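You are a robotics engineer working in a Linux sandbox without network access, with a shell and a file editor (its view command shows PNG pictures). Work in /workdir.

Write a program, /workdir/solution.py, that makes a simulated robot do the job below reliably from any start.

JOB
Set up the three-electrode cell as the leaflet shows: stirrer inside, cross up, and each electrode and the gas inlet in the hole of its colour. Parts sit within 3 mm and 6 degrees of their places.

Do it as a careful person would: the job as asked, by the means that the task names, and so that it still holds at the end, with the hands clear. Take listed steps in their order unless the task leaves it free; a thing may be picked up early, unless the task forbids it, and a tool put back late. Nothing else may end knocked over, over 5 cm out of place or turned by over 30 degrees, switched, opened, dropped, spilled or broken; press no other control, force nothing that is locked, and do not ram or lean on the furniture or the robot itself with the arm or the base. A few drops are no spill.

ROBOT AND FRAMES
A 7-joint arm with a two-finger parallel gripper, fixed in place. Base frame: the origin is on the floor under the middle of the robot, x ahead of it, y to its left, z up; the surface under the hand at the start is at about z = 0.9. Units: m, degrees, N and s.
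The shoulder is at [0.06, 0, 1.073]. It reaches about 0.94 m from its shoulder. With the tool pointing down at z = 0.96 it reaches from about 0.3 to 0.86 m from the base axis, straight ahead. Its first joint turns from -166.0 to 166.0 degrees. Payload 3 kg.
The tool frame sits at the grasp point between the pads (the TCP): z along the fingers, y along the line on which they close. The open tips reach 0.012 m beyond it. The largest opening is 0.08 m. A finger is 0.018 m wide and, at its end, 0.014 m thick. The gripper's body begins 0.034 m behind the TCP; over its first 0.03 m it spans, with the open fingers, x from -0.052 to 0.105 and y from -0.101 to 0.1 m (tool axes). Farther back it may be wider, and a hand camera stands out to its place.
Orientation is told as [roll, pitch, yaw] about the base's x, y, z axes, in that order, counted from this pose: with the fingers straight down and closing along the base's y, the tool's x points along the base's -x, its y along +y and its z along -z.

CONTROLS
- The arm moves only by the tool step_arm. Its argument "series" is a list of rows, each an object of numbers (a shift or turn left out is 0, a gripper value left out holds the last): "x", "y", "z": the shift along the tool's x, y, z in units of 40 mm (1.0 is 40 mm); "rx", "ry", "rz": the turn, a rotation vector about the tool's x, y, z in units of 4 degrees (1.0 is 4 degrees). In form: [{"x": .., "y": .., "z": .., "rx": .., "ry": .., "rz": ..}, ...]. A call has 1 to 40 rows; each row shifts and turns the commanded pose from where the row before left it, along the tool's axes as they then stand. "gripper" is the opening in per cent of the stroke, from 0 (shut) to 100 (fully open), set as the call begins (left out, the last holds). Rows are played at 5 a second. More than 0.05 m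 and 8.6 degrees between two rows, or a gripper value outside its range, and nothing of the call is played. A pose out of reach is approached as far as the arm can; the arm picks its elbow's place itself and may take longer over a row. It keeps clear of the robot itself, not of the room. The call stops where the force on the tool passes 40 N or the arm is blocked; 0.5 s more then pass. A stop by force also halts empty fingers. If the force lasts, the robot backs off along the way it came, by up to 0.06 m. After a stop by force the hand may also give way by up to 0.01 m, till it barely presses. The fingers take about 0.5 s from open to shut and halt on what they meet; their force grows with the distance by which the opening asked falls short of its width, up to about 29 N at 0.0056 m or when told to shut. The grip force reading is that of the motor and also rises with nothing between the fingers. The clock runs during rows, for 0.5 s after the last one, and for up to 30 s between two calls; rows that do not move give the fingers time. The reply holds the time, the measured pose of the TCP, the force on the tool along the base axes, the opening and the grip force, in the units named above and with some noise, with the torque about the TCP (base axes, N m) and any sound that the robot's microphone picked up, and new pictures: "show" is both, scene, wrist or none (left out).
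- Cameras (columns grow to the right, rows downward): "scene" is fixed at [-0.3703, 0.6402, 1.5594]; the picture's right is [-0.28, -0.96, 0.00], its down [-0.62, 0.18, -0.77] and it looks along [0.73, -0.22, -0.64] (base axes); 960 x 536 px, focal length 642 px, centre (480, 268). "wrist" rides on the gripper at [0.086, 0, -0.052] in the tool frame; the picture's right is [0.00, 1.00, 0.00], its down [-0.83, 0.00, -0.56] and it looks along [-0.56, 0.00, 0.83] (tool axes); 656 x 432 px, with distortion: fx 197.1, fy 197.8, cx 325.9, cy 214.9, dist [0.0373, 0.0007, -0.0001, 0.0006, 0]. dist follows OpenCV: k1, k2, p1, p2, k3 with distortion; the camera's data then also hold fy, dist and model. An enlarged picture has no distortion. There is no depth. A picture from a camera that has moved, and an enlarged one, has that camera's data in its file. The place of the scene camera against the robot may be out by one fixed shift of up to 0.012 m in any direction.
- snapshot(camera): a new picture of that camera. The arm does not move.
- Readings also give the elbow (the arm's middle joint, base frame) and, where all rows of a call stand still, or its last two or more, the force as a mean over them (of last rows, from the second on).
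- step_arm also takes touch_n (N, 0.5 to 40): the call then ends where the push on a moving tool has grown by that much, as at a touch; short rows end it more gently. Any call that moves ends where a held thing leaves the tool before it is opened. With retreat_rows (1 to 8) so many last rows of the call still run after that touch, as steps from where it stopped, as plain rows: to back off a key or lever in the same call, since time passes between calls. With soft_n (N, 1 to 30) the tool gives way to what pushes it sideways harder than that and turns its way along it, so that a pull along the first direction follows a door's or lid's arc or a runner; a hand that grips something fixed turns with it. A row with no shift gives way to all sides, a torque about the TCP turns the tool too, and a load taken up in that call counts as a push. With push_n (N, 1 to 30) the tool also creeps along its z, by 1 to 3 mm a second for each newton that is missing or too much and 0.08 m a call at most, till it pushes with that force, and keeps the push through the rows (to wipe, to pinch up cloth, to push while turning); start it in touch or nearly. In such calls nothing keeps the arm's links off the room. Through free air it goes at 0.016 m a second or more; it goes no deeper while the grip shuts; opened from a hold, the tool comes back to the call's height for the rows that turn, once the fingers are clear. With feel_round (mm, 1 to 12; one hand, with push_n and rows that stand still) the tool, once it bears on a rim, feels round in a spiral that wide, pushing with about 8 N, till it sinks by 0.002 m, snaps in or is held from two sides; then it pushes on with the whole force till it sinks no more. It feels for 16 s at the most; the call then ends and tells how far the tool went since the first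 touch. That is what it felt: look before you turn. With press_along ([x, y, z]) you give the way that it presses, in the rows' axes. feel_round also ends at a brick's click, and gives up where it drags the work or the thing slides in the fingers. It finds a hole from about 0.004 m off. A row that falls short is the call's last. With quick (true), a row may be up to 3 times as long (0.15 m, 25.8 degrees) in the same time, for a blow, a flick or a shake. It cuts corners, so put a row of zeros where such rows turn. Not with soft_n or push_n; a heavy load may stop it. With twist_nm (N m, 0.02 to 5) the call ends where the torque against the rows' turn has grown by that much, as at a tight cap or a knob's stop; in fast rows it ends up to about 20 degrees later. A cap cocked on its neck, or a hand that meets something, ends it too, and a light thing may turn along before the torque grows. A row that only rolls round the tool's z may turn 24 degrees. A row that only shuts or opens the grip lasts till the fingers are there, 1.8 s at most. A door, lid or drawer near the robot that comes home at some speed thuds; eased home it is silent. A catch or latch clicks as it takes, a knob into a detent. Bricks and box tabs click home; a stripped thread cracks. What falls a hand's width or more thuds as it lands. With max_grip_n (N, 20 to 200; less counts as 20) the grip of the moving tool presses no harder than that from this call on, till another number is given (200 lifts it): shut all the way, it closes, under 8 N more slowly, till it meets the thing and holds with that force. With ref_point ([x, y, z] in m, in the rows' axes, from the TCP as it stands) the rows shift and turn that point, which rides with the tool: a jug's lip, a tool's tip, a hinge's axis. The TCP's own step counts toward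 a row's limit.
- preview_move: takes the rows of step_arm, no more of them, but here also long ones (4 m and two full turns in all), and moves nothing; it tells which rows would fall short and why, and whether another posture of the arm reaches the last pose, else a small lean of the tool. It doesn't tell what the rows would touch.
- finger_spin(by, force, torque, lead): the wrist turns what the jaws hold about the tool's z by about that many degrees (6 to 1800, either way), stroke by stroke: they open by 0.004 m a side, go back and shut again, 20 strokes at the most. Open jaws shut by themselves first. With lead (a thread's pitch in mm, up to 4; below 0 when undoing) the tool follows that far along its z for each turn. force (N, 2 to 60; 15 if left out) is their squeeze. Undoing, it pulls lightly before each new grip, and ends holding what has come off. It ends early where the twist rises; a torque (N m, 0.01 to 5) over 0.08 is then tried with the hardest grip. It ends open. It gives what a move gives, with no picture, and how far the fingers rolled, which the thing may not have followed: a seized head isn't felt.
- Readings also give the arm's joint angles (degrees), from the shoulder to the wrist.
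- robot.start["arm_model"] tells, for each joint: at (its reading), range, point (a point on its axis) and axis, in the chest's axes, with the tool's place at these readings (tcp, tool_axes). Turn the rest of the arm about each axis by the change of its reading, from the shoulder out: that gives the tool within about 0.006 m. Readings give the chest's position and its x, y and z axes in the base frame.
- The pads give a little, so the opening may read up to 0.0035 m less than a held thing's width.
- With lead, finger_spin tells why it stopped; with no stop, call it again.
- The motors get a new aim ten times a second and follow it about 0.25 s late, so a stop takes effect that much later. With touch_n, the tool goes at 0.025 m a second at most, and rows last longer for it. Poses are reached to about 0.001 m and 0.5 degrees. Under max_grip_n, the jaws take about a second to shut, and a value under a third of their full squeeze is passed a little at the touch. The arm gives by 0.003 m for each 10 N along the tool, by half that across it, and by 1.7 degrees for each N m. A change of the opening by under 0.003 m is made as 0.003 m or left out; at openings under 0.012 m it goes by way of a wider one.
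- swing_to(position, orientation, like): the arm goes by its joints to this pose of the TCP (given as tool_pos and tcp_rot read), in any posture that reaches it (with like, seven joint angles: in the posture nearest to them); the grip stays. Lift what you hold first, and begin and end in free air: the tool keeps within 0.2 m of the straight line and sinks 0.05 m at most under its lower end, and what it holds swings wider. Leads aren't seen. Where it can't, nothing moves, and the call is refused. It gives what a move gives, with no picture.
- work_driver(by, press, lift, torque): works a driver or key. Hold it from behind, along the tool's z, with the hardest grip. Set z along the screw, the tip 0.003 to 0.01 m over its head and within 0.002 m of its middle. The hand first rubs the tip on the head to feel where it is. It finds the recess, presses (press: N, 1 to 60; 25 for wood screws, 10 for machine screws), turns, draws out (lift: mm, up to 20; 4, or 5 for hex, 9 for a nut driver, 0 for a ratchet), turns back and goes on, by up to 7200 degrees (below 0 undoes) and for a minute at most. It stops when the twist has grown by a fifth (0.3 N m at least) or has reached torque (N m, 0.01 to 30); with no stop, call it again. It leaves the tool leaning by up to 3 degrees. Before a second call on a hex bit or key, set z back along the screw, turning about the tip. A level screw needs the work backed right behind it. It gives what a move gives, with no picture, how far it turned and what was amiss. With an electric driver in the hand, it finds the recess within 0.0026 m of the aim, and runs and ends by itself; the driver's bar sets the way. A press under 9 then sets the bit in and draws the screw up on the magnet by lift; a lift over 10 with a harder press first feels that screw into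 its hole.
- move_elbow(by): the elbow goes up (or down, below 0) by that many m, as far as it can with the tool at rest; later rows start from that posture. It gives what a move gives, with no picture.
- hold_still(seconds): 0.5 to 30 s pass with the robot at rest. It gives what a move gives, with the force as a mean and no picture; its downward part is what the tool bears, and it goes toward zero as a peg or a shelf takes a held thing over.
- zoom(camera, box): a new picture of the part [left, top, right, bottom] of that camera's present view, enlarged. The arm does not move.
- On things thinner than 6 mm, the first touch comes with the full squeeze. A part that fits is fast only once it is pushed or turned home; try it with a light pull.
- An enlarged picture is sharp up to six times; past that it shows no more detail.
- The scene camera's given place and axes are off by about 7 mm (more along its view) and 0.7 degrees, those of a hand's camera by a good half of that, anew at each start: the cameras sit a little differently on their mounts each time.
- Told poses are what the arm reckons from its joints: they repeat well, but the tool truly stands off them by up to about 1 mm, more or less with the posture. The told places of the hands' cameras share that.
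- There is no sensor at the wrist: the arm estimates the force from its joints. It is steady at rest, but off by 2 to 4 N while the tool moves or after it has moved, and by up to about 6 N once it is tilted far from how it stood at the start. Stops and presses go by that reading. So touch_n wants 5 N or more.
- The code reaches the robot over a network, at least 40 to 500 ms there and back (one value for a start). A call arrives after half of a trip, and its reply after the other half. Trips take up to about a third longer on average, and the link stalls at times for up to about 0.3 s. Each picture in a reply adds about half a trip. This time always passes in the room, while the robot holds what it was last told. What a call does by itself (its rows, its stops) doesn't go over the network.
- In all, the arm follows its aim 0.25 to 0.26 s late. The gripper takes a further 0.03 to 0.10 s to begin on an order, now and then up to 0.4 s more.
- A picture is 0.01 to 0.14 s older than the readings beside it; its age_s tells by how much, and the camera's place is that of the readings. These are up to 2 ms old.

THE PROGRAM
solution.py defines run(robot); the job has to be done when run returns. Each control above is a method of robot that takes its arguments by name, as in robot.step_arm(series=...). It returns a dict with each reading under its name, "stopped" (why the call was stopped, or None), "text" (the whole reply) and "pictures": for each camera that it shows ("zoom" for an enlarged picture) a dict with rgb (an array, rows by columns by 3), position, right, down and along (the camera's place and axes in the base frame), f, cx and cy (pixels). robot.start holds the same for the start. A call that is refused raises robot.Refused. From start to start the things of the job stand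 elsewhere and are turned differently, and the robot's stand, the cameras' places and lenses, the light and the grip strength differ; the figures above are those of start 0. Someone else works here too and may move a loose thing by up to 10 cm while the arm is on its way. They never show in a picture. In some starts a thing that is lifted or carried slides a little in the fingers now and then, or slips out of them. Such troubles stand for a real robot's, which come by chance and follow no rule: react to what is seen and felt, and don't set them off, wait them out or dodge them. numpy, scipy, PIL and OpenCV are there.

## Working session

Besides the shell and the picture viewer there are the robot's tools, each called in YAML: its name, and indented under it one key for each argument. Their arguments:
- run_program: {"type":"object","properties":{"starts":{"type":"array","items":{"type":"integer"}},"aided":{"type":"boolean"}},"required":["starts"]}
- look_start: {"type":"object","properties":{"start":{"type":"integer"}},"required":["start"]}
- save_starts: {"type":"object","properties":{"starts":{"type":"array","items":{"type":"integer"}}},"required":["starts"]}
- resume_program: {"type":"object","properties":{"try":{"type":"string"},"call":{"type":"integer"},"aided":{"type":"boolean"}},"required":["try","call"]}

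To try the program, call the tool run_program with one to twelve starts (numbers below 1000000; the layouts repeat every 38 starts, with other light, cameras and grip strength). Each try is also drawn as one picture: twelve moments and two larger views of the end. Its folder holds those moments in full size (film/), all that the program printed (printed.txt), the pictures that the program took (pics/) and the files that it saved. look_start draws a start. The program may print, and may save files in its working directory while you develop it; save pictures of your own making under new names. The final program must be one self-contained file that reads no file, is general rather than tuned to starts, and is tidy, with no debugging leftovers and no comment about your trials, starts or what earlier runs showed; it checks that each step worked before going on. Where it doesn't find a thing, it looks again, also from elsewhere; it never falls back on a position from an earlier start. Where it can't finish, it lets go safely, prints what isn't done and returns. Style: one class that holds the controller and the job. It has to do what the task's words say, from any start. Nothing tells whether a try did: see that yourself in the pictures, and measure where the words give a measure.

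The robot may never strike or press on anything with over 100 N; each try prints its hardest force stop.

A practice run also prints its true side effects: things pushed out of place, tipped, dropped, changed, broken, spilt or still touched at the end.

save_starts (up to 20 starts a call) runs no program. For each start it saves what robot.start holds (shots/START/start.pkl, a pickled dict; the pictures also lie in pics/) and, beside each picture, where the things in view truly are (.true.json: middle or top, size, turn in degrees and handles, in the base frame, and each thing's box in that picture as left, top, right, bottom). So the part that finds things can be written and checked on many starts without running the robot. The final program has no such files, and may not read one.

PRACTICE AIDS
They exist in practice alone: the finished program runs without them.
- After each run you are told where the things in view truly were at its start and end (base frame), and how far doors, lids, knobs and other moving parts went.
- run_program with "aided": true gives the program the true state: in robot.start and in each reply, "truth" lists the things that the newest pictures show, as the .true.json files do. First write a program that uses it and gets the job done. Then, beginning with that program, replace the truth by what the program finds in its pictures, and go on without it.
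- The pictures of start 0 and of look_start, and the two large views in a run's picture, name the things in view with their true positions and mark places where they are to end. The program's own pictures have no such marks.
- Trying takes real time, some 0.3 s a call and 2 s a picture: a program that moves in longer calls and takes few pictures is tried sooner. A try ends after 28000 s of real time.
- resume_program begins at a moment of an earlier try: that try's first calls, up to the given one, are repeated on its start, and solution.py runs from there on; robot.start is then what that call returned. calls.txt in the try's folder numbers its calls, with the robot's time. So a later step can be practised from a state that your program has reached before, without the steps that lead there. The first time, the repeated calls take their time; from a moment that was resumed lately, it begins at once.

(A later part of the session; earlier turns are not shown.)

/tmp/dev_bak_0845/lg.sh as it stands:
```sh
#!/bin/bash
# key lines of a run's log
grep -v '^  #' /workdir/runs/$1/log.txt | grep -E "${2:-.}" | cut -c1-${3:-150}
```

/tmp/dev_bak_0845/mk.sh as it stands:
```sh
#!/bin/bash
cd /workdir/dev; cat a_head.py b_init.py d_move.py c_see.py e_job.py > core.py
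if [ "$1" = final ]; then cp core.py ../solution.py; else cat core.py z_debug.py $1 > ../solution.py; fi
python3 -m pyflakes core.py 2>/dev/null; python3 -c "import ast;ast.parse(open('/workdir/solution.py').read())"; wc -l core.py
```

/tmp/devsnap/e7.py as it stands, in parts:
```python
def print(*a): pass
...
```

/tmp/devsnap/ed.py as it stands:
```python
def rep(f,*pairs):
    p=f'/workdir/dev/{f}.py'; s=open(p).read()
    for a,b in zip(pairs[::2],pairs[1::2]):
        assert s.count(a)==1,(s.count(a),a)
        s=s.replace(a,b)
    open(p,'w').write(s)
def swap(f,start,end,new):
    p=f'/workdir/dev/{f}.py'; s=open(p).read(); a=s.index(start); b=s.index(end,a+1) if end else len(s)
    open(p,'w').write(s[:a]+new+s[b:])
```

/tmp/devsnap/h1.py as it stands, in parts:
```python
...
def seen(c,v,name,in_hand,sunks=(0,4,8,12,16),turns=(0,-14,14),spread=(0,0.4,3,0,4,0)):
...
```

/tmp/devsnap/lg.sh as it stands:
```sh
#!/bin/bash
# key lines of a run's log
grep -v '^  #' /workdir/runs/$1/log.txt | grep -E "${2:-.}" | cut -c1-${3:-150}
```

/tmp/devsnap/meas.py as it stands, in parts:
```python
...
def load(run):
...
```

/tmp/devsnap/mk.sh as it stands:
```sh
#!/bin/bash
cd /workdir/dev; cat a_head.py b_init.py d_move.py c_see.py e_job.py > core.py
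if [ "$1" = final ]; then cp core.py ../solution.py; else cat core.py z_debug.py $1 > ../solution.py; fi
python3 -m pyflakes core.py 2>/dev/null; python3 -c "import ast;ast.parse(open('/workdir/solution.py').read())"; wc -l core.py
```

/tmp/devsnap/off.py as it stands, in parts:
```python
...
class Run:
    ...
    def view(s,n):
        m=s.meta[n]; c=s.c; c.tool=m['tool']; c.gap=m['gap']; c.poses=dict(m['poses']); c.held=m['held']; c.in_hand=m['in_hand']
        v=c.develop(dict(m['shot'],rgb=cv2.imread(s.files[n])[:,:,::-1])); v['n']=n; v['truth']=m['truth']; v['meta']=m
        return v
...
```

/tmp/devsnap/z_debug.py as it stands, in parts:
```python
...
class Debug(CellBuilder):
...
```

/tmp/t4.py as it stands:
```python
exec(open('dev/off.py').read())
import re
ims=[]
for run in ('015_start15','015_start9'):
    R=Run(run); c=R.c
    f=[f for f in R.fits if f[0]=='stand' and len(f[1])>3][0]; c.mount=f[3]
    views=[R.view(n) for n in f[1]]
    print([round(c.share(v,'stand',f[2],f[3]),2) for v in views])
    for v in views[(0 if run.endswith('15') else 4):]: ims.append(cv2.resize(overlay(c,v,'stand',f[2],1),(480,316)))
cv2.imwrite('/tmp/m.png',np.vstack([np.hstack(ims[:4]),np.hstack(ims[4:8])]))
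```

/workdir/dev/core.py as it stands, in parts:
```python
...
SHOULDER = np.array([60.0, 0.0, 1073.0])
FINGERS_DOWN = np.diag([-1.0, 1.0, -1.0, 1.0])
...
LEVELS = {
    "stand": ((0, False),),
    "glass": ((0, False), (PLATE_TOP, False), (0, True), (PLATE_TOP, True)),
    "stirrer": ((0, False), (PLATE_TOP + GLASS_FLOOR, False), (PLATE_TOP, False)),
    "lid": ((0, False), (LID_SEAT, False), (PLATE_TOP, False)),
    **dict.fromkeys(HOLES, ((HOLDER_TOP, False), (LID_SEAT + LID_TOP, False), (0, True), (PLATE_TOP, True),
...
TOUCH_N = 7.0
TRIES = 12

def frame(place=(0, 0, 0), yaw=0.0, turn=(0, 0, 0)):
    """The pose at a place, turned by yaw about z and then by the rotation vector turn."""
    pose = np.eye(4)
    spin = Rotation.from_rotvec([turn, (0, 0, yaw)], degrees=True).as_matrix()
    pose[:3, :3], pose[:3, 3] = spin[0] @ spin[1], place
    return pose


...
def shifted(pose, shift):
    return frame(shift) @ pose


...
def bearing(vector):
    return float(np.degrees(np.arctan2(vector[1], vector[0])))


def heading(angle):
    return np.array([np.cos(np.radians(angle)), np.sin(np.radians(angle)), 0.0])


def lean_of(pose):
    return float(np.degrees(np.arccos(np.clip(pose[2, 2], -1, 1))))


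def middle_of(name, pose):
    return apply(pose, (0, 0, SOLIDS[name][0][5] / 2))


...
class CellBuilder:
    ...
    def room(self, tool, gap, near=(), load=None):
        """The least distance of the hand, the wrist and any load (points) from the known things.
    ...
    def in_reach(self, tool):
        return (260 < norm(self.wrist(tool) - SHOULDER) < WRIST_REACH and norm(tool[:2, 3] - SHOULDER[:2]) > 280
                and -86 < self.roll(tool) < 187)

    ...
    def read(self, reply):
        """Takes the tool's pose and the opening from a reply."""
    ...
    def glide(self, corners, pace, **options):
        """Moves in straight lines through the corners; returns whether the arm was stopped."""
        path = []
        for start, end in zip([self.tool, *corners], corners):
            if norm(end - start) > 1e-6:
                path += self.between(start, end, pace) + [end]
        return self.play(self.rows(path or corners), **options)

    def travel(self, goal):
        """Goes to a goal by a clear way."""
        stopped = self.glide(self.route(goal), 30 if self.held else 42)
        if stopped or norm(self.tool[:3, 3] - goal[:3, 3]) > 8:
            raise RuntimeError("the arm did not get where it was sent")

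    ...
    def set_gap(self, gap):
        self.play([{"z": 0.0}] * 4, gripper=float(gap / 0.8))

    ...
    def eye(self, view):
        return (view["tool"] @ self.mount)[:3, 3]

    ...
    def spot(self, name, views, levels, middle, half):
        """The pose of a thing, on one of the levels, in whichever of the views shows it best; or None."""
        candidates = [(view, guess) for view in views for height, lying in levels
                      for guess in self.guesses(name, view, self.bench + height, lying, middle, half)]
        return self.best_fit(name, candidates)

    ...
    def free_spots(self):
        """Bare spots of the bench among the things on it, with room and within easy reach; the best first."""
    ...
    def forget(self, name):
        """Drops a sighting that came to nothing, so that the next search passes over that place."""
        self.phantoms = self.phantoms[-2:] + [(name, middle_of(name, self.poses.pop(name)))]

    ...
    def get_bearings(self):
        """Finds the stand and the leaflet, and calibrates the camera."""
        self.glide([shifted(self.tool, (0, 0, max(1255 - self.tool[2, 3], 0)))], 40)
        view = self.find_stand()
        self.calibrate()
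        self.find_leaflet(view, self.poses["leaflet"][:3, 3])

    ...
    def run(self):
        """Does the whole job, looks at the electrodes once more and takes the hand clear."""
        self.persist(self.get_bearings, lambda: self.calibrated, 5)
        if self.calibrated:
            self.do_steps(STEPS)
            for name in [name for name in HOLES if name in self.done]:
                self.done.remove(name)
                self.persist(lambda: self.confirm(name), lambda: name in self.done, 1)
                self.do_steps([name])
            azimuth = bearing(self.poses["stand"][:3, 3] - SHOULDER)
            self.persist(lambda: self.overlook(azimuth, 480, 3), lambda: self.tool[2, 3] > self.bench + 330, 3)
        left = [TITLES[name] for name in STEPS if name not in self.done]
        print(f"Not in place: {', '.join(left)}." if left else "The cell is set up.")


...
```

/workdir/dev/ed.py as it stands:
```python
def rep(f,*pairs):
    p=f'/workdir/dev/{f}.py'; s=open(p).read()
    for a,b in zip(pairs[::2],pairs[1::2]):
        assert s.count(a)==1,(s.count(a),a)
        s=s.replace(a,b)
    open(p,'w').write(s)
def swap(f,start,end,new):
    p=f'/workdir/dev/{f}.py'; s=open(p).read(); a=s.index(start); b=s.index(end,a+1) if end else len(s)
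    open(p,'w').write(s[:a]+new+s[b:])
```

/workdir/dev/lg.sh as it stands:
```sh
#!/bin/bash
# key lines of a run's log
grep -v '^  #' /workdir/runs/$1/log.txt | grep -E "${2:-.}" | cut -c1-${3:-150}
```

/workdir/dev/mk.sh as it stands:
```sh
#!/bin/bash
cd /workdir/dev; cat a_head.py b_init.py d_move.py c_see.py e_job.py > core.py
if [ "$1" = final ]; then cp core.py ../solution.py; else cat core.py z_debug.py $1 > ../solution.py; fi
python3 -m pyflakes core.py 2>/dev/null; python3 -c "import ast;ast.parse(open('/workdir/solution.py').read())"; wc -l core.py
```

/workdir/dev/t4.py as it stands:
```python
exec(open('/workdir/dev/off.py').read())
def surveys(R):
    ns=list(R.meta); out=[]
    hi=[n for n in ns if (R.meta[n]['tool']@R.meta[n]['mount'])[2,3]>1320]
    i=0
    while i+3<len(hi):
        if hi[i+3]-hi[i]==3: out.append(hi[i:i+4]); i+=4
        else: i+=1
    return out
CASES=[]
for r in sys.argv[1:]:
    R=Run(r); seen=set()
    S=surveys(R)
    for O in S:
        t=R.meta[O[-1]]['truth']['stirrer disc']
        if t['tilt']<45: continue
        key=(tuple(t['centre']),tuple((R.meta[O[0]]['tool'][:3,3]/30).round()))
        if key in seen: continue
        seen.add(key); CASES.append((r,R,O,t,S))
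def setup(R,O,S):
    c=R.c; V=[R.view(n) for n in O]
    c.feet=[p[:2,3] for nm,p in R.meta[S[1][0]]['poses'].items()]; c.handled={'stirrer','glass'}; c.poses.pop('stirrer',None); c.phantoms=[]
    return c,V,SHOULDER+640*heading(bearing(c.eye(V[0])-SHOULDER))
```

run_program:
  starts: [1052,27]
  aided: true

```text
start 1052: the program ran to its end; ended at 13 s after 5 calls; force stops 0; side effects: none; picture: runs/072_start1052/film.png
truly, at the start (base frame, m): cell stand middle [0.251, 0.563, 0.957], turned 3.0 degrees; glass cell middle [0.028, 0.412, 0.93], turned 43.0 degrees; stirrer disc middle [0.011, 0.665, 0.913], turned 124.0 degrees; cell lid middle [0.301, 0.43, 0.909], turned -94.0 degrees; reference electrode middle [0.444, 0.527, 0.953], turned 27.0 degrees; working electrode middle [0.479, 0.545, 0.953], turned 27.0 degrees; gas inlet middle [0.515, 0.563, 0.954], turned 27.0 degrees; counter electrode middle [0.551, 0.581, 0.953], turned 27.0 degrees; lid rest middle [0.023, 0.602, 0.903], turned 9.0 degrees
truly, at the end (base frame, m): cell stand middle [0.251, 0.563, 0.957], turned 3.0 degrees; glass cell middle [0.028, 0.412, 0.93], turned 43.0 degrees; stirrer disc middle [0.011, 0.665, 0.913], turned 124.0 degrees; cell lid middle [0.301, 0.43, 0.909], turned -94.0 degrees; reference electrode middle [0.444, 0.527, 0.953], turned 27.0 degrees; working electrode middle [0.479, 0.545, 0.953], turned 27.0 degrees; gas inlet middle [0.515, 0.563, 0.954], turned 27.0 degrees; counter electrode middle [0.551, 0.581, 0.953], turned 27.0 degrees; lid rest middle [0.023, 0.602, 0.903], turned 9.0 degrees
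[ -52.  502. 1232.] [24.9, -24.2, 63.6, 103.5, 21.7, 88.0, 85.5] 
[ -52.  502. 1245.] [24.5, -23.6, 63.6, 101.3, 21.2, 89.7, 86.0] SHORT
[ 250.  478. 1245.] [8.2, -14.1, 52.7, 101.7, 11.4, 87.3, 93.5] 
az 103 91
[  53.  495. 1293.] [41.5, -23.0, 38.7, 106.3, 16.1, 81.8, -12.5] 
[  54.  425. 1295.] [51.9, -33.4, 26.9, 116.3, 17.0, 84.5, -15.0] 
the arm did not get where it was sent
[ -75.  421. 1294.] [161.5, -35.2, -36.9, 113.5, -23.8, 86.4, 20.8] SHORT

start 27: the program ran to its end; ended at 11 s after 5 calls; force stops 0; side effects: none; picture: runs/072_start27/film.png
truly, at the start (base frame, m): cell stand middle [0.281, 0.632, 0.957], turned 49.0 degrees; glass cell middle [0.351, 0.421, 0.93], turned 64.0 degrees; stirrer disc middle [0.319, 0.501, 0.907], turned -172.0 degrees; cell lid middle [0.081, 0.735, 0.915], turned 7.0 degrees; reference electrode middle [0.505, 0.462, 0.953], turned -60.0 degrees; working electrode middle [0.525, 0.428, 0.953], turned -60.0 degrees; gas inlet middle [0.545, 0.393, 0.954], turned -60.0 degrees; counter electrode middle [0.565, 0.358, 0.953], turned -60.0 degrees
truly, at the end (base frame, m): cell stand middle [0.281, 0.632, 0.957], turned 49.0 degrees; glass cell middle [0.351, 0.421, 0.93], turned 64.0 degrees; stirrer disc middle [0.319, 0.501, 0.907], turned -172.0 degrees; cell lid middle [0.081, 0.735, 0.915], turned 7.0 degrees; reference electrode middle [0.505, 0.462, 0.953], turned -60.0 degrees; working electrode middle [0.525, 0.428, 0.953], turned -60.0 degrees; gas inlet middle [0.545, 0.393, 0.954], turned -60.0 degrees; counter electrode middle [0.565, 0.358, 0.953], turned -60.0 degrees
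[ -66.  473. 1231.] [45.7, -21.5, 49.1, 108.8, 16.1, 85.8, 91.5] 
[ -67.  472. 1255.] [50.9, -18.8, 45.0, 104.9, 13.1, 88.6, 94.0] 
[ 227.  460. 1255.] [34.1, -14.8, 30.7, 105.3, 7.5, 87.3, 98.5] 
az 105 52
[ 362.  390. 1293.] [38.2, -17.3, 11.6, 106.8, 3.9, 80.3, -2.9] 
[ 319.  336. 1294.] [40.2, -29.3, 8.7, 117.4, 5.0, 81.5, -4.3] 
[ 162.  453. 1293.] [50.3, -23.8, 20.7, 111.3, 9.5, 81.4, -7.9]
```

```bash
cd /workdir/dev; python3 - <<'E'
exec(open('ed.py').read())
rep('e_job','''        """Finds the stand and the leaflet, and calibrates the camera."""
        self.glide([shifted(self.tool, (0, 0, max(1255 - self.tool[2, 3], 0)))], 40)
''','''        """Swings the arm up and clear of the robot's back, finds the stand and the leaflet, calibrates the camera."""
        self.glide([shifted(self.tool, (0, 0, max(1255 - self.tool[2, 3], 0)))], 40)
        self.glide([frame(SHOULDER, -bearing(self.tool[:3, 3] - SHOULDER) / 3) @ shifted(self.tool, -SHOULDER)], 40)
''','lambda: self.calibrated, 5)','lambda: self.calibrated, 8)')
E
./mk.sh;  awk 'length>120{print FILENAME": "FNR}' core.py; ./lg.sh 069_start1051 | sed -n '/test drop/,$p' | grep -v "^spot \(stand\|lid\|yel\|blue\|red\|green\)" | head -30;  ./lg.sh 069_start1055 | grep -B8 -A12 "gas inlet slipped" | grep -v "^spot \(stand\|lid\|blue\|red\|green\)"
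```

```text
1568 core.py
PRINT Trouble: test drop.
===== stirrer
spot stirrer [93, 94, 95] 216 ERR None
spot stirrer [98] 2 ERR None
PRINT Trouble: the stirrer is not where it was.
===== stirrer
spot stirrer [109, 110, 111] 216 ERR None
spot stirrer [114] 1 ERR None
PRINT Trouble: the stirrer is not where it was.
===== stirrer
spot stirrer [124, 125, 126, 127] 218 ERR None
spot stirrer [130] 1 ERR None
PRINT Trouble: the stirrer is not where it was.
===== stirrer
spot stirrer [140, 141, 142, 143] 217 ERR None
spot stirrer [146] 8 ERR None
fit lying stirrer [148, 150, 152] share 0.55 moved [ 0.7  0.7 -0.8] ERR 2.8 -5.8 20.3 a-36.9 lean 120.0/120
grip stirrer r 741 roll 42 slant 110 40 True room 5.7
stirrer prior ERR 2.8 -5.8 20.4 a-37.9 lean 120.0/119
PRINT relay stirrer
stirrer prior ERR -2.4 -7.0 16.2 a-2.0 lean 89.8/89
===== stirrer
spot stirrer [173, 174, 175, 176] 5 ERR None
spot stirrer [173, 174, 175, 176] 219 ERR None
spot stirrer [179] 3 ERR None
fit lying stirrer [181, 183, 185] share 0.45 moved [-0.4  0.7 -0. ] ERR -3.1 -6.0 15.9 a-3.8 lean 90.0/90
grip stirrer r 527 roll 12 slant 45 40 True room 7.1
stirrer prior ERR -3.1 -5.9 16.0 a-2.8 lean 90.0/90
PRINT relay stirrer
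stirrer prior ERR 0.8 -4.6 7.2 a-0.4 lean 25.2/25
spot yellow [186] 2 ERR 0.4 -0.3 1.3 lean 0.0/0
grip yellow r 662 roll -13 slant 0 30 True room 16.4
spot yellow [188] 2 ERR 0.2 -0.4 1.3 lean 0.0/0
fit yellow [186, 188] share 0.96 moved [0.1 0.  0.1] ERR 0.5 -0.3 1.1 lean 0.0/0
see yellow 195 [0.  0.1 0.1] [0.  0.2 0. ] prior ERR 0.4 -0.0 1.1 lean 0.0/0
PRINT Trouble: the gas inlet slipped out of the fingers.
===== yellow
spot yellow [200, 201, 203] 256 ERR -0.0 1.0 1.3 lean 0.0/0
spot yellow [206] 2 ERR -0.4 0.4 1.3 lean 0.0/0
grip yellow r 662 roll -13 slant 0 30 True room 16.4
spot yellow [208] 2 ERR -0.2 0.4 1.3 lean 0.0/0
fit yellow [206, 208] share 0.96 moved [-0.1 -0.  -0. ] ERR -0.4 0.4 1.4 lean 0.1/0
see yellow 215 [-0.   0.1  0.3] [ 0.  -0.3 -0. ] prior ERR -0.3 0.2 1.4 lean 0.1/0
fit lid [218] share 1.00 moved [ 0.7 -0.5  0.2] ERR 0.3 -0.3 1.5 a-0.5 lean 0.0/0
```

run_program:
  starts: [611,1041,1052]
  aided: true

```text
start 611: the program ran to its end; ended at 436 s after 242 calls; force stops 0; side effects: none; picture: runs/073_start611/film.png
truly, at the start (base frame, m): cell stand middle [0.441, 0.483, 0.957], turned 136.0 degrees; glass cell middle [0.385, 0.692, 0.93], turned 33.0 degrees; stirrer disc middle [0.315, 0.626, 0.907], turned 122.0 degrees; cell lid middle [0.281, 0.516, 0.909], turned 165.0 degrees; reference electrode middle [0.535, 0.4, 0.953], turned -65.0 degrees; working electrode middle [0.551, 0.364, 0.953], turned -65.0 degrees; gas inlet middle [0.568, 0.328, 0.954], turned -65.0 degrees; counter electrode middle [0.585, 0.291, 0.953], turned -65.0 degrees; lid rest middle [0.278, 0.73, 0.903], turned -45.0 degrees
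truly, at the end (base frame, m): cell stand middle [0.441, 0.483, 0.957], turned 136.0 degrees; glass cell middle [0.446, 0.489, 0.96], turned 34.0 degrees; stirrer disc middle [0.447, 0.488, 0.94], turned 136.0 degrees; cell lid middle [0.436, 0.478, 0.992], turned 135.0 degrees; reference electrode middle [0.447, 0.471, 0.995], turned 180.0 degrees; working electrode middle [0.464, 0.488, 0.995], turned -115.0 degrees; gas inlet middle [0.43, 0.488, 0.996], turned -75.0 degrees; counter electrode middle [0.447, 0.505, 0.995], turned -49.0 degrees; electrode holder middle [0.56, 0.346, 0.93], turned -65.0 degrees; electrode cell leaflet middle [0.607, 0.678, 1.033], turned -45.0 degrees
The cell is set up.
cpu 31 t 435 calls 242

start 1041: the program ran to its end; ended at 439 s after 289 calls; force stops 0; side effects: none; picture: runs/073_start1041/film.png
truly, at the start (base frame, m): cell stand middle [0.368, 0.429, 0.957], turned -141.0 degrees; glass cell middle [0.247, 0.502, 0.93], turned -36.0 degrees; stirrer disc middle [0.177, 0.419, 0.907], turned -102.0 degrees; cell lid middle [0.161, 0.622, 0.915], turned -65.0 degrees; reference electrode middle [0.433, 0.311, 0.953], turned -56.0 degrees; working electrode middle [0.455, 0.278, 0.953], turned -56.0 degrees; gas inlet middle [0.478, 0.245, 0.954], turned -56.0 degrees; counter electrode middle [0.5, 0.212, 0.953], turned -56.0 degrees; electrode holder middle [0.466, 0.262, 0.93], turned -56.0 degrees
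truly, at the end (base frame, m): cell stand middle [0.368, 0.429, 0.957], turned -141.0 degrees; glass cell middle [0.363, 0.435, 0.96], turned -17.0 degrees; stirrer disc middle [0.364, 0.434, 0.94], turned 129.0 degrees; cell lid middle [0.373, 0.423, 0.992], turned -141.0 degrees; reference electrode middle [0.381, 0.433, 0.995], turned -97.0 degrees; working electrode middle [0.366, 0.452, 0.995], turned -21.0 degrees; gas inlet middle [0.362, 0.417, 0.996], turned -44.0 degrees; counter electrode middle [0.347, 0.436, 0.995], turned 54.0 degrees; electrode cell leaflet middle [0.536, 0.607, 1.033], turned -45.0 degrees; electrode holder middle [0.466, 0.262, 0.93], turned -56.0 degrees
Trouble: the stirrer slipped out of the fingers.
Trouble: the gas inlet slipped out of the fingers.
The cell is set up.
cpu 40 t 439 calls 289

start 1052: the program ran to its end; ended at 368 s after 246 calls; force stops 0; side effects: none; picture: runs/073_start1052/film.png
truly, at the start (base frame, m): cell stand middle [0.251, 0.563, 0.957], turned 3.0 degrees; glass cell middle [0.028, 0.412, 0.93], turned 43.0 degrees; stirrer disc middle [0.011, 0.665, 0.913], turned 124.0 degrees; cell lid middle [0.301, 0.43, 0.909], turned -94.0 degrees; reference electrode middle [0.444, 0.527, 0.953], turned 27.0 degrees; working electrode middle [0.479, 0.545, 0.953], turned 27.0 degrees; gas inlet middle [0.515, 0.563, 0.954], turned 27.0 degrees; counter electrode middle [0.551, 0.581, 0.953], turned 27.0 degrees; lid rest middle [0.023, 0.602, 0.903], turned 9.0 degrees
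truly, at the end (base frame, m): cell stand middle [0.251, 0.563, 0.957], turned 3.0 degrees; glass cell middle [0.251, 0.556, 0.96], turned -175.0 degrees; stirrer disc middle [0.251, 0.556, 0.94], turned -177.0 degrees; cell lid middle [0.25, 0.57, 0.992], turned 2.0 degrees; reference electrode middle [0.238, 0.567, 0.995], turned -32.0 degrees; working electrode middle [0.239, 0.544, 0.995], turned 15.0 degrees; gas inlet middle [0.262, 0.568, 0.996], turned 59.0 degrees; counter electrode middle [0.263, 0.544, 0.995], turned 64.0 degrees; electrode cell leaflet middle [0.325, 0.779, 1.033], turned 8.0 degrees; electrode holder middle [0.497, 0.554, 0.93], turned 27.0 degrees; lid rest middle [0.023, 0.602, 0.903], turned 9.0 degrees
The cell is set up.
cpu 30 t 368 calls 246
```

```bash
cd /workdir/dev; python3 - <<'E'
exec(open('ed.py').read())
rep('a_head','TRIES = 12','TRIES = 16')
rep('e_job','self.phantoms[-2:]','self.phantoms[-3:]')
E
cat > t7.py <<'E'
exec(open('/workdir/dev/off.py').read())
_t=open('t4.py').read(); exec(_t[_t.index('def surveys'):_t.index('CASES=[]')])
for f in sorted(glob.glob('/workdir/runs/0[4-7]*/views.pkl')):
    try: v,_=pickle.load(open(f,'rb'))
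    except Exception: continue
    if not any(m['truth'].get('glass cell',{}).get('tilt',0)>60 and not m['held'] for m in v): continue
    r=f.split('/')[-2]; R=Run(r); seen=set(); c=R.c
    for O in surveys(R):
        t=R.meta[O[-1]]['truth'].get('glass cell')
        if not t or not 60<t['tilt']<120 or R.meta[O[0]]['held'] or tuple(t['centre']) in seen: continue
        seen.add(tuple(t['centre'])); V=[R.view(n) for n in O]; c.poses.pop('glass',None); c.handled={'glass'}; c.feet=[p[:2,3] for p in c.poses.values()]
        p=c.spot('glass',V,LEVELS['glass'],SHOULDER+640*heading(bearing(c.eye(V[0])-SHOULDER)),440)
        print(r,O[0],t['tilt'],None if p is None else (round(lean_of(p)),(middle_of('glass',p)-1000*np.array(t['centre'])).round()),flush=True)
E
timeout 500 python3 t7.py
```

```text
(no output)
```

```bash
cd /workdir/dev; grep -l "lying glass" ../runs/*/log.txt; grep -l "glass slipped" ../runs/*/printed.txt; for f in x6 x7 x8 x11; do echo "== $f"; cat $f.py | head -24; done
```

```text
../runs/012_start4/printed.txt
../runs/015_start12/printed.txt
../runs/015_start15/printed.txt
../runs/015_start6/printed.txt
../runs/029_start12/printed.txt
../runs/031_start49/printed.txt
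../runs/032_start49/printed.txt
../runs/036_start26/printed.txt
../runs/037_start35/printed.txt
../runs/043_start216/printed.txt
../runs/067_start1041/printed.txt
== x6
# electrodes let go on the way
rng=np.random.default_rng(int(time.time()*1000)%100000); todo=set(HOLES); _t=Debug.travel
def travel(s,goal):
    if s.held in todo:
        name=s.held; todo.discard(name)
        path=[]; corners=s.route(goal)
        for a,b in zip([s.tool,*corners],corners):
            if norm(b-a)>1e-6: path+=s.between(a,b,30)+[b]
        rows=s.rows(path); k=min(int(rng.integers(3,7)),len(rows)-2)
        if k: s.play(rows[:k])
        s.read(s.robot.step_arm(series=rows[k:k+3],gripper=30.)); s.held=None; s.read(s.robot.hold_still(seconds=3.)); s.robot.pending=name
        raise RuntimeError(f'test drop {name} {k}')
    return _t(s,goal)
Debug.travel=travel
_s=Debug.survey
def survey(s,needed):
    try: return _s(s,needed)
    finally:
        if getattr(s.robot,'pending',None)==needed:
            T=s.robot.truth[NAMES[needed]]; s.robot.pending=None; P=s.poses.get(needed); H=inv(s.poses['holder'])
            print('fell',apply(H,1000*np.array(T['centre'])).round(),T['tilt'],'seen',None if P is None else (apply(H@P,(0,0,-7)).round(),round(lean_of(P))))
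Debug.survey=survey; Spy.pending=None
== x7
# pictures of the stirrer from several places
def _run(s):
    s.persist(s.get_bearings, lambda: s.calibrated, 5)
    s.survey("glass")
    T=s.robot.truth[NAMES['stirrer']]; print(T); ctr=np.array(T['centre'])*1000
    az=bearing(s.poses["stand"][:3,3]-SHOULDER)
    for aside,radius,pitch in ((24,500,3),(8,400,15)):
        s.overlook(az+aside,radius,pitch)
        for corner in itertools.product((0.14,0.46),(0,0.28)): s.picture(corner,np.add(corner,0.4))
    for yaw in (0,90):
        s.poses['stirrer']=frame((*ctr[:2],s.bench),yaw/2)
        for aside,margin in ((True,25),(False,8)):
            s.hover_over('stirrer',aside); s.close_view('stirrer',s.poses['stirrer'],margin)
Debug.run=_run
== x8
def _run(s):
    s.glide([shifted(s.tool, (0, 0, max(1255 - s.tool[2, 3], 0)))], 40)
    rng=np.random.default_rng(0); res=[]
    s.overlook(55,480,3)
    while len(res)<220:
        az=55+rng.uniform(-25,25); r=rng.uniform(290,560); roll=rng.uniform(-85,186); z=rng.uniform(915,1120)
        goal=frame((*(SHOULDER+r*heading(az))[:2],z),az+roll)@frame(turn=(0,rng.uniform(-55,55),0))@FINGERS_DOWN
        d=norm(s.wrist(goal)-SHOULDER)
        if not 240<d<340 or not -86<s.roll(goal)<187: continue
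        t=s.robot.r.preview_move(series=s.rows(s.between(s.tool,goal,40,10)))['text']
        res.append((round(d),t.startswith('every row is in reach'),round(r),round(roll),round(z),round(180-lean_of(goal)),t[:110]))
    for lo in range(240,340,20): builtins.print(lo,sum(x[1] for x in res if lo<=x[0]<lo+20),sum(1 for x in res if lo<=x[0]<lo+20))
    for x in sorted([x for x in res if not x[1]])[-14:]: builtins.print(x)
Debug.run=_run
== x11
# data hook: after the drop, takes overviews and close views of the true place, then ends
class Done(BaseException): pass
_survey=Debug.survey
def _look(s,needed):
    if not getattr(s,'once',0): return _survey(s,needed)
    azimuth=bearing(s.poses['stand'][:3,3]-SHOULDER); s.set_gap(80)
    for aside,radius,pitch in ((0,480,3),(24,500,3),(8,400,15)):
        s.overlook(azimuth+aside,radius,pitch)
        [s.picture(corner,np.add(corner,0.4)) for corner in itertools.product((0.14,0.46),(0,0.28))]
    t=s.robot.truth['stirrer disc']; print('TRUE',t['centre'],t['yaw'],t['tilt']); p=1000*np.array(t['centre'])
    if t['tilt']>20:
        for dist,slant in ((170,30),(150,15),(150,45),(170,30)):
            if s.go_to_see(p,dist,slant,apart=70): s.picture_of(frame(p),30,-10,10)
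    raise Done
Debug.survey=_look
_run=Debug.run
def _r(s):
    try: _run(s)
    except Done: pass
Debug.run=_r
```

```bash
cd /workdir/dev; cat > x14.py <<'E'
# test hook: lets the glass go once, tilted, just over a bare spot
_pick=Debug.pick
def _drop(s,name,grip,opening):
    _pick(s,name,grip,opening)
    if name=='glass' and not getattr(s,'once',0):
        s.once=1; rng=np.random.default_rng(int(abs(s.tool[0,3])*1000)%100000)
        for spot,_ in itertools.product(s.free_spots(),range(12)):
            p=spot+(0,0,62)
            t=frame(p,bearing(p-SHOULDER)+rng.uniform(-80,180))@frame(turn=(0,-62*rng.choice((1,-1)),0))@FINGERS_DOWN
            if s.in_reach(t) and s.room(t,80)>8:
                try: s.travel(t)
                except RuntimeError as e:
                    if not s.held: raise
                    continue
                break
        s.held=None; s.set_gap(80); s.set_gap(80)
        s.glide([shifted(s.tool,(0,0,90))],20)
        raise RuntimeError('test drop')
Debug.pick=_drop
E
./mk.sh x14.py
```

```text
1568 core.py
```

run_program:
  starts: [1057,1058,1059]
  aided: true

```text
start 1057: the program ran to its end; ended at 547 s after 361 calls; force stops 0; side effects: none; picture: runs/074_start1057/film.png
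truly, at the start (base frame, m): cell stand middle [0.36, 0.533, 0.957], turned 17.0 degrees; glass cell middle [0.318, 0.687, 0.93], turned -123.0 degrees; stirrer disc middle [0.233, 0.701, 0.907], turned 129.0 degrees; cell lid middle [0.112, 0.743, 0.915], turned -158.0 degrees; reference electrode middle [0.464, 0.392, 0.953], turned -13.0 degrees; working electrode middle [0.503, 0.384, 0.953], turned -13.0 degrees; gas inlet middle [0.542, 0.375, 0.954], turned -13.0 degrees; counter electrode middle [0.581, 0.366, 0.953], turned -13.0 degrees; electrode holder middle [0.523, 0.379, 0.93], turned -13.0 degrees
truly, at the end (base frame, m): cell stand middle [0.36, 0.533, 0.957], turned 17.0 degrees; glass cell middle [0.362, 0.526, 0.96], turned -177.0 degrees; stirrer disc middle [0.362, 0.527, 0.94], turned 107.0 degrees; cell lid middle [0.357, 0.541, 0.992], turned 17.0 degrees; reference electrode middle [0.346, 0.535, 0.995], turned -15.0 degrees; working electrode middle [0.353, 0.512, 0.995], turned -1.0 degrees; gas inlet middle [0.369, 0.542, 0.996], turned 50.0 degrees; counter electrode middle [0.376, 0.519, 0.995], turned 49.0 degrees; electrode holder middle [0.523, 0.379, 0.93], turned -13.0 degrees; electrode cell leaflet middle [0.536, 0.749, 1.033], turned -45.0 degrees
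Trouble: test drop.
Trouble: the fingers did not close on the stirrer as they should.
Trouble: the lid slipped out of the fingers.
relay lid
The cell is set up.
cpu 88 t 547 calls 361

start 1058: the program ran to its end; ended at 599 s after 317 calls; force stops 0; side effects: none; picture: runs/074_start1058/film.png
truly, at the start (base frame, m): cell stand middle [0.427, 0.391, 0.957], turned -51.0 degrees; glass cell middle [0.281, 0.314, 0.93], turned -88.0 degrees; stirrer disc middle [0.256, 0.759, 0.907], turned 93.0 degrees; cell lid middle [0.169, 0.491, 0.909], turned -159.0 degrees; reference electrode middle [0.439, 0.207, 0.953], turned -36.0 degrees; working electrode middle [0.472, 0.184, 0.953], turned -36.0 degrees; gas inlet middle [0.504, 0.16, 0.954], turned -36.0 degrees; counter electrode middle [0.536, 0.136, 0.953], turned -36.0 degrees; lid rest middle [0.243, 0.624, 0.903], turned -45.0 degrees
truly, at the end (base frame, m): cell stand middle [0.427, 0.391, 0.957], turned -51.0 degrees; glass cell middle [0.422, 0.387, 0.96], turned -110.0 degrees; stirrer disc middle [0.422, 0.387, 0.94], turned -141.0 degrees; cell lid middle [0.434, 0.396, 0.992], turned -51.0 degrees; reference electrode middle [0.424, 0.404, 0.995], turned 112.0 degrees; working electrode middle [0.405, 0.388, 0.995], turned -72.0 degrees; gas inlet middle [0.439, 0.385, 0.996], turned 37.0 degrees; counter electrode middle [0.421, 0.37, 0.995], turned -22.0 degrees; electrode cell leaflet middle [0.617, 0.5, 1.033], turned -44.0 degrees; electrode holder middle [0.488, 0.171, 0.93], turned -36.0 degrees
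Trouble: test drop.
Trouble: the glass does not sit in its place.
Trouble: two views of the glass do not agree.
not in yellow
The cell is set up.
cpu 202 t 598 calls 317

start 1059: the program ran to its end; ended at 485 s after 301 calls; force stops 0; side effects: none; picture: runs/074_start1059/film.png
truly, at the start (base frame, m): cell stand middle [0.303, 0.541, 0.957], turned -53.0 degrees; glass cell middle [0.386, 0.652, 0.93], turned 27.0 degrees; stirrer disc middle [0.227, 0.625, 0.907], turned -55.0 degrees; cell lid middle [0.132, 0.699, 0.915], turned 12.0 degrees; reference electrode middle [0.424, 0.442, 0.953], turned -38.0 degrees; working electrode middle [0.455, 0.417, 0.953], turned -38.0 degrees; gas inlet middle [0.486, 0.392, 0.954], turned -38.0 degrees; counter electrode middle [0.518, 0.367, 0.953], turned -38.0 degrees; lid rest middle [0.16, 0.742, 0.903], turned -38.0 degrees; electrode holder middle [0.471, 0.405, 0.93], turned -38.0 degrees
truly, at the end (base frame, m): cell stand middle [0.228, 0.51, 0.957], turned -51.0 degrees; glass cell middle [0.222, 0.506, 0.96], turned 45.0 degrees; stirrer disc middle [0.223, 0.506, 0.94], turned 129.0 degrees; cell lid middle [0.234, 0.515, 0.992], turned -52.0 degrees; reference electrode middle [0.224, 0.523, 0.995], turned 0.0 degrees; working electrode middle [0.205, 0.508, 0.995], turned 76.0 degrees; gas inlet middle [0.239, 0.503, 0.996], turned -60.0 degrees; counter electrode middle [0.22, 0.489, 0.995], turned -46.0 degrees; lid rest middle [0.16, 0.742, 0.903], turned -38.0 degrees; electrode holder middle [0.471, 0.405, 0.93], turned -38.0 degrees
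MOVED cell stand t18-19 cur None [-62. -25.   0.] 2.0 0
MOVED cell stand t19-23 cur None [-13.  -6.   0.] 0.0 0
Trouble: the views of the stand do not agree.
Trouble: test drop.
draw stirrer [-3.2  1.1] -0.0 slant 0
not in yellow
The cell is set up.
cpu 82 t 484 calls 301
```

```bash
cd /workdir/dev; for s in 1057 1058 1059; do echo "## $s"; ./lg.sh 074_start$s | sed -n '/test drop/,/===== stirrer/p' | grep -v "^spot \(stand\|lid\|yel\|blue\|red\|green\|stir\)" | head -42; done; for s in 1058 1059; do grep -B14 -A10 "not in yellow" ../runs/074_start$s/log.txt | cut -c1-210; done
```

```text
## 1057
PRINT Trouble: test drop.
===== glass
spot glass [44, 45, 46, 47] 717 ERR 12.1 27.1 35.7 lean 90.0/90
spot glass [50] 31 ERR 12.3 27.3 35.7 lean 90.0/90
grip glass r 559 roll 167 slant 45 80 True room 10.1
spot glass [52] 17 ERR 12.7 27.6 35.7 lean 90.0/90
fit lying glass [50, 52] share 0.69 moved [-0.2 -0.4 -0.3] ERR 12.4 27.0 35.7 lean 89.3/90
see glass 59 [ 1.   0.5 -0.2] [-0.   0.5 -0. ] prior ERR 12.6 27.4 35.7 lean 89.3/90
see glass 63 [-1.3  0.1  1.7] [-0.2 -0.1  0.2] prior ERR -0.2 -1.6 0.8 lean 0.1/1
PRINT in hand glass [34.6  0.1 39.6] change [-1.3  0.1  1.7] [-0. -0. -0.]
fit seated glass [72] share 1.00 moved [-0.3 -0.3  0. ] ERR -0.1 -0.2 -0.3 lean 0.0/0
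===== stirrer
## 1058
PRINT Trouble: test drop.
===== glass
spot glass [59, 60, 61, 62] 709 ERR 135.1 -106.0 31.0 lean 0.0/90
fit seated glass [64] share 0.06 moved [ 2.4 -2.3  0. ] ERR 137.7 -108.0 31.0 lean 0.0/90
PRINT Trouble: the glass does not sit in its place.
===== glass
spot glass [66, 67, 68, 69] 706 ERR 134.7 -106.3 31.0 lean 0.0/90
fit seated glass [71] share 0.00 moved [ 0.4 -0.2  0. ] ERR 136.0 -105.3 31.0 lean 0.0/90
PRINT Trouble: the glass does not sit in its place.
===== glass
spot glass [73, 74, 75, 76] 710 ERR -48.5 17.3 30.0 lean 90.0/90
spot glass [79] 15 ERR 29.6 -10.8 30.0 lean 90.0/90
grip glass r 541 roll 92 slant 45 80 True room 10.1
spot glass [81] 21 ERR 27.5 -11.2 30.0 lean 90.0/90
fit lying glass [79, 81] share 0.26 moved [ 0.3  0.8 -1.1] ERR 28.0 -10.5 28.3 lean 89.2/90
PRINT Trouble: two views of the glass do not agree.
===== glass
spot glass [85, 86, 87, 88] 22 ERR 28.3 -10.6 30.0 lean 90.0/90
spot glass [91] 29 ERR 28.0 -10.2 30.0 lean 90.0/90
grip glass r 541 roll 92 slant 45 80 True room 10.1
spot glass [93] 23 ERR 27.3 -11.1 30.0 lean 90.0/90
fit lying glass [91, 93] share 0.67 moved [ 0.2  0.3 -1. ] ERR 27.0 -10.5 31.0 lean 89.6/90
see glass 100 [ 0.9 -0.1  0.4] [-0.   0.4 -0. ] prior ERR 26.9 -9.8 31.0 lean 89.6/90
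see glass 103 [-0.7 -0.2  0.5] [ 0.1  0.  -0.1] prior ERR -0.9 -2.2 2.0 lean 0.2/1
fit seated glass [112] share 1.00 moved [-0.1 -0.4  0. ] ERR 0.3 -0.1 1.0 lean 0.0/0
===== stirrer
## 1059
PRINT Trouble: test drop.
===== glass
spot glass [62, 63, 64, 65] 726 ERR 22.1 -21.5 41.2 lean 90.0/90
spot glass [68] 27 ERR 22.8 -20.5 41.2 lean 90.0/90
grip glass r 693 roll 71 slant 45 80 True room 10.1
spot glass [70] 25 ERR 22.0 -21.6 41.2 lean 90.0/90
fit lying glass [68, 70] share 0.77 moved [ 0.1  0.2 -1.4] ERR 21.7 -20.9 41.8 lean 89.3/90
see glass 77 [0.6 0.7 0.4] [ 0.   0.7 -0. ] prior ERR 23.2 -19.3 41.8 lean 89.3/90
see glass 80 [-0.7  0.4  0.6] [ 0.1 -0.1 -0.1] prior ERR 0.6 -1.4 0.9 lean 0.1/1
fit seated glass [89] share 1.00 moved [-0.4  0.5  0. ] ERR -0.1 -0.8 0.2 lean 0.0/0
===== stirrer
  #193 t411 rows 4 {'touch_n': 7.0} [503.5 159.7 977.4] [0.4, -0.2, -10.1] F [-0.3, -0.4, 0.5] w 0.03 0.1  err [ 0.1  0.5 -0. ] [-0.  0. -0.]
  #194 t413 rows 4 {'gripper': 0.0} [503.5 159.7 977.4] [0.4, -0.2, -10.1] F [-0.2, -0.5, 0.5] w 0.0111 34.6 mean force: [-0.19, -0.45, 0.45]
see yellow 195 [-0.  -0.1 -0.3] [-0.  -1.3 -0. ] prior ERR -0.6 0.8 1.4 lean 0.1/0
  #196 t416 rows 10  [ 503.8  159.9 1048.3] [0.4, -0.2, -10.1] F [-0.6, 1.9, -2.7] w 0.0111 35.2  err [ 0.3 -0.2 -0.1] [-0.  0. -0.]
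  #197 t421 rows 19  [ 438.   385.5 1087.4] [0.4, 0.0, 64.2] F [1.4, 0.7, -1.0] w 0.0111 35.0  err [-0.6 -0.7  0.4] [ 0.1 -0.2  0.2]
fit lid [198] share 1.00 moved [-0.1 -0.5  0.4] ERR 0.0 0.0 1.4 a0.2 lean 0.1/0
fit lid [198] share 1.00 moved [-0.1 -0.5  0.4] ERR 0.0 0.0 1.4 a0.2 lean 0.1/0
see yellow 199 [-0.  -0.1 -0. ] [-0.  -0.8 -0. ] prior ERR -0.2 -0.6 1.4 lean 0.2/0
  #200 t423 rows 2  [ 439.3  385.5 1081.7] [0.4, 0.0, 64.2] F [-1.5, -0.1, -0.4] w 0.0111 34.7  err [0.5 0.4 0.3] [ 0.1 -0.3  0.1]
  #201 t424 rows 4 {'touch_n': 7.0} [ 438.4  385.4 1072.4] [0.4, 0.0, 64.2] F [1.5, 0.0, -0.7] w 0.0111 35.0  err [-0.3 -0.4 -1. ] [-0.  0.  0.]
  #202 t425 rows 3 {'touch_n': 7.0} [ 438.6  385.6 1067.5] [0.4, 0.0, 64.2] F [1.0, 0.4, -0.9] w 0.0111 35.3  err [-0.  -0.3  0.1] [-0.  0.  0.]
  #203 t428 rows 8 {'touch_n': 7.0} [ 439.3  385.4 1057.7] [0.4, 0.0, 64.2] F [1.5, 0.5, 3.1] w 0.0111 34.7  err [0.1 0.4 0.3] [-0.  0.  0.]
  #204 t430 rows 15 {'touch_n': 7.0} [ 440.2  386.1 1037.9] [0.4, 0.0, 64.2] F [0.3, -1.0, 1.4] w 0.0111 34.6 stopped in row 10: the force on the tool changed by as much as was asked; the commanded pose now lie
  #205 t433 rows 8  [ 439.4  385.5 1086.4] [0.4, 0.0, 64.2] F [2.6, 1.9, -2.0] w 0.0111 35.1  err [-0.9 -0.5 -1. ] [-0.  0.  0.]
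PRINT not in yellow
  #206 t434 rows 2  [ 439.4  385.3 1087.4] [0.2, -0.7, 63.7] F [0.4, -0.4, -1.2] w 0.0111 34.5  err [0.4 0.6 0. ] [-0.1  0.4 -0.4]
fit lid [207] share 1.00 moved [ 0.1 -0.1  0.2] ERR 0.1 -0.0 1.7 a0.1 lean 0.1/0
fit lid [207] share 1.00 moved [ 0.1 -0.1  0.2] ERR 0.1 -0.0 1.7 a0.1 lean 0.1/0
see yellow 208 [-0. -0. -0.] [-0.  -0.8 -0. ] prior ERR -0.6 -0.7 1.4 lean 0.5/0
  #209 t436 rows 2  [ 438.6  385.7 1082.2] [0.4, 0.0, 64.2] F [0.7, -0.8, -0.2] w 0.0111 34.6  err [ 0.4 -0.4  0.6] [ 0.1 -0.3  0.2]
  #210 t437 rows 4 {'touch_n': 7.0} [ 438.4  384.4 1073.4] [0.4, 0.0, 64.2] F [1.5, -2.6, 0.9] w 0.0111 35.2  err [-1.2 -0.  -0.2] [-0.  0.  0.]
  #211 t439 rows 3 {'touch_n': 7.0} [ 439.7  386.1 1067.2] [0.4, -0.1, 64.2] F [0.4, -0.3, 0.1] w 0.0111 35.2  err [ 0.9  0.4 -0.4] [-0.   0.1  0. ]
  #212 t441 rows 8 {'touch_n': 7.0} [ 438.5  384.8 1057.9] [0.4, -0.1, 64.2] F [1.4, -0.6, -1.0] w 0.0111 34.9  err [-0.7 -0.1  0.3] [-0. -0. -0.]
  #213 t445 rows 15 {'touch_n': 7.0} [ 438.9  384.9 1019.2] [0.4, 0.0, 64.2] F [1.3, -0.9, 0.2] w 0.0111 35.3 stopped in row 15: the force on the tool changed by as much as was asked; the commanded pose now lie
  #214 t446 rows 4 {'gripper': 24.875} [ 438.9  384.9 1019.2] [0.4, 0.0, 64.2] F [1.3, -1.1, -0.1] w 0.0204 0.0 mean force: [1.2, -0.92, -0.19]
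  #177 t317 rows 4 {'touch_n': 7.0} [486.3 391.8 976.8] [-0.2, 0.1, 110.0] F [0.9, 1.6, -0.8] w 0.0297 0.0  err [0.  0.1 0.2] [-0.1 -0.  -0. ]
  #178 t319 rows 4 {'gripper': 0.0} [486.2 392.  976.7] [-0.1, -0.3, 110.0] F [0.0, 1.2, -0.7] w 0.0112 38.5 mean force: [0.13, 1.34, -0.96]
see yellow 179 [-0.   0.4  0.3] [ 0.  -0.6  0. ] prior ERR 0.3 -0.2 0.6 lean 0.2/0
  #180 t321 rows 10  [ 486.3  391.8 1047.7] [-0.1, -0.3, 110.0] F [-0.7, 1.0, -1.6] w 0.0112 39.1  err [-0.2  0.   0. ] [0. 0. 0.]
  #181 t326 rows 16  [ 238.5  502.9 1085.8] [0.1, -0.3, 88.6] F [-0.4, 0.5, -1.1] w 0.0112 38.7  err [-0.1 -0.8 -0.6] [0.  0.1 0. ]
fit lid [182] share 1.00 moved [-0.5  0.4  0.4] ERR -0.9 0.1 0.7 a-0.7 lean 0.1/0
fit lid [182] share 1.00 moved [-0.5  0.4  0.4] ERR -0.9 0.1 0.7 a-0.7 lean 0.1/0
see yellow 183 [-0.   0.4 -0. ] [-0.  -0.6 -0. ] prior ERR -0.5 -0.3 0.7 lean 0.1/0
  #184 t327 rows 2  [ 239.7  503.5 1081.1] [0.1, -0.3, 88.5] F [0.6, 2.1, -0.1] w 0.0112 39.1  err [0.3 0.6 0.3] [0.1 0.  0.2]
  #185 t328 rows 4 {'touch_n': 7.0} [ 239.   503.1 1072.2] [0.1, -0.3, 88.6] F [-0.6, 1.4, -0.4] w 0.0112 39.0  err [-0.1 -0.2 -0.6] [ 0.  -0.   0.1]
  #186 t329 rows 3 {'touch_n': 7.0} [ 239.   502.8 1066.8] [0.1, -0.3, 88.5] F [0.3, 1.8, -1.1] w 0.0112 38.9  err [-0.4 -0.1  0. ] [-0.   0.  -0.1]
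  #187 t331 rows 8 {'touch_n': 7.0} [ 239.7  503.7 1057.6] [0.1, -0.3, 88.5] F [-0.7, -0.2, -1.0] w 0.0112 38.8  err [0.5 0.5 0.8] [ 0.  0. -0.]
  #188 t334 rows 15 {'touch_n': 7.0} [ 239.9  503.8 1036.4] [0.2, -0.2, 88.5] F [-0.2, -1.2, -1.0] w 0.0112 39.0 stopped in row 9: the force on the tool changed by as much as was asked; the commanded pose now l
  #189 t336 rows 8  [ 239.5  503.3 1086.6] [0.1, -0.3, 88.5] F [0.4, -0.2, -1.5] w 0.0112 38.6  err [-0.5 -0.4 -0.2] [-0.1  0.1  0. ]
PRINT not in yellow
  #190 t337 rows 2  [ 239.6  503.6 1087.9] [-0.1, 0.1, 88.1] F [-0.1, 0.8, -1.4] w 0.0112 38.7  err [0.4 0.5 1.1] [-0.1 -0.4 -0.2]
fit lid [191] share 1.00 moved [0.5 0.  0.2] ERR -0.4 -0.9 0.9 a0.1 lean 0.1/0
fit lid [191] share 1.00 moved [0.5 0.  0.2] ERR -0.4 -0.9 0.9 a0.1 lean 0.1/0
see yellow 192 [-0.  0. -0.] [-0.  -0.7  0. ] prior ERR 0.2 -0.7 0.8 lean 0.4/0
  #193 t338 rows 2  [ 239.   503.3 1080.5] [0.2, -0.5, 89.2] F [-0.8, 1.3, -0.9] w 0.0112 38.4  err [-0.2 -0.6 -0.5] [0.2 0.2 0.1]
  #194 t339 rows 3 {'touch_n': 7.0} [ 239.2  503.3 1072.4] [0.2, -0.5, 89.2] F [-0.6, -0.2, -0.7] w 0.0112 39.2  err [ 0.  -0.6 -0.6] [-0.  0. -0.]
  #195 t340 rows 3 {'touch_n': 7.0} [ 240.2  503.7 1067.1] [0.2, -0.4, 89.2] F [0.5, 1.2, -0.6] w 0.0112 38.6  err [0.4 0.4 0.1] [ 0.  -0.1 -0. ]
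  #196 t343 rows 8 {'touch_n': 7.0} [ 239.8  503.1 1057.6] [0.2, -0.5, 89.2] F [0.6, 1.8, -0.5] w 0.0112 39.1  err [-0.3  0.   0.6] [-0.   0.1  0. ]
  #197 t346 rows 15 {'touch_n': 7.0} [ 240.1  502.9 1018.6] [0.1, -0.5, 89.2] F [-0.9, 0.3, 4.1] w 0.0112 39.3  err [-0.3  0.3  2.1] [-0.1  0.  -0. ]
  #198 t348 rows 4 {'gripper': 25.0} [ 240.   502.9 1018.6] [0.2, -0.5, 89.2] F [-0.5, 1.0, 0.2] w 0.0202 0.0 mean force: [-0.62, 0.86, 0.21]
```

```bash
cd /workdir/dev; ./mk.sh final; cp ../solution.py old/final_e.py; mkdir -p old/src_e; cp a_head.py b_init.py c_see.py d_move.py e_job.py old/src_e/; awk 'length>120{print FILENAME": "FNR}' ../solution.py; grep -n "dbg\|truth\|open(\|pickle\|TODO" ../solution.py; grep -n "print(" ../solution.py; python3 - <<'E'
import ast,re
s=open('/workdir/solution.py').read(); t=ast.parse(s)
names=[n.name for n in ast.walk(t) if isinstance(n,ast.FunctionDef)]+[x.id for n in t.body if isinstance(n,ast.Assign) for x in ast.walk(n.targets[0]) if isinstance(x,ast.Name)]
print('used once only:',[n for n in names if len(re.findall(r'\b'+n+r'\b',s))<2])
E
ls ../runs | grep -o "start[0-9]*" | sed 's/start//' | sort -nu | awk '$1>=600 && $1<1000' | tr '\n' ' '
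```

```text
1568 core.py
1525:                print(f"Trouble: {trouble}.")
1564:        print(f"Not in place: {', '.join(left)}." if left else "The cell is set up.")
used once only: ['__init__', 'guess_stand', 'guess_glass', 'guess_lying_glass', 'guess_stirrer', 'guess_lid']
608 610 611 612 613 615 616 618 619 621 622 624 
```

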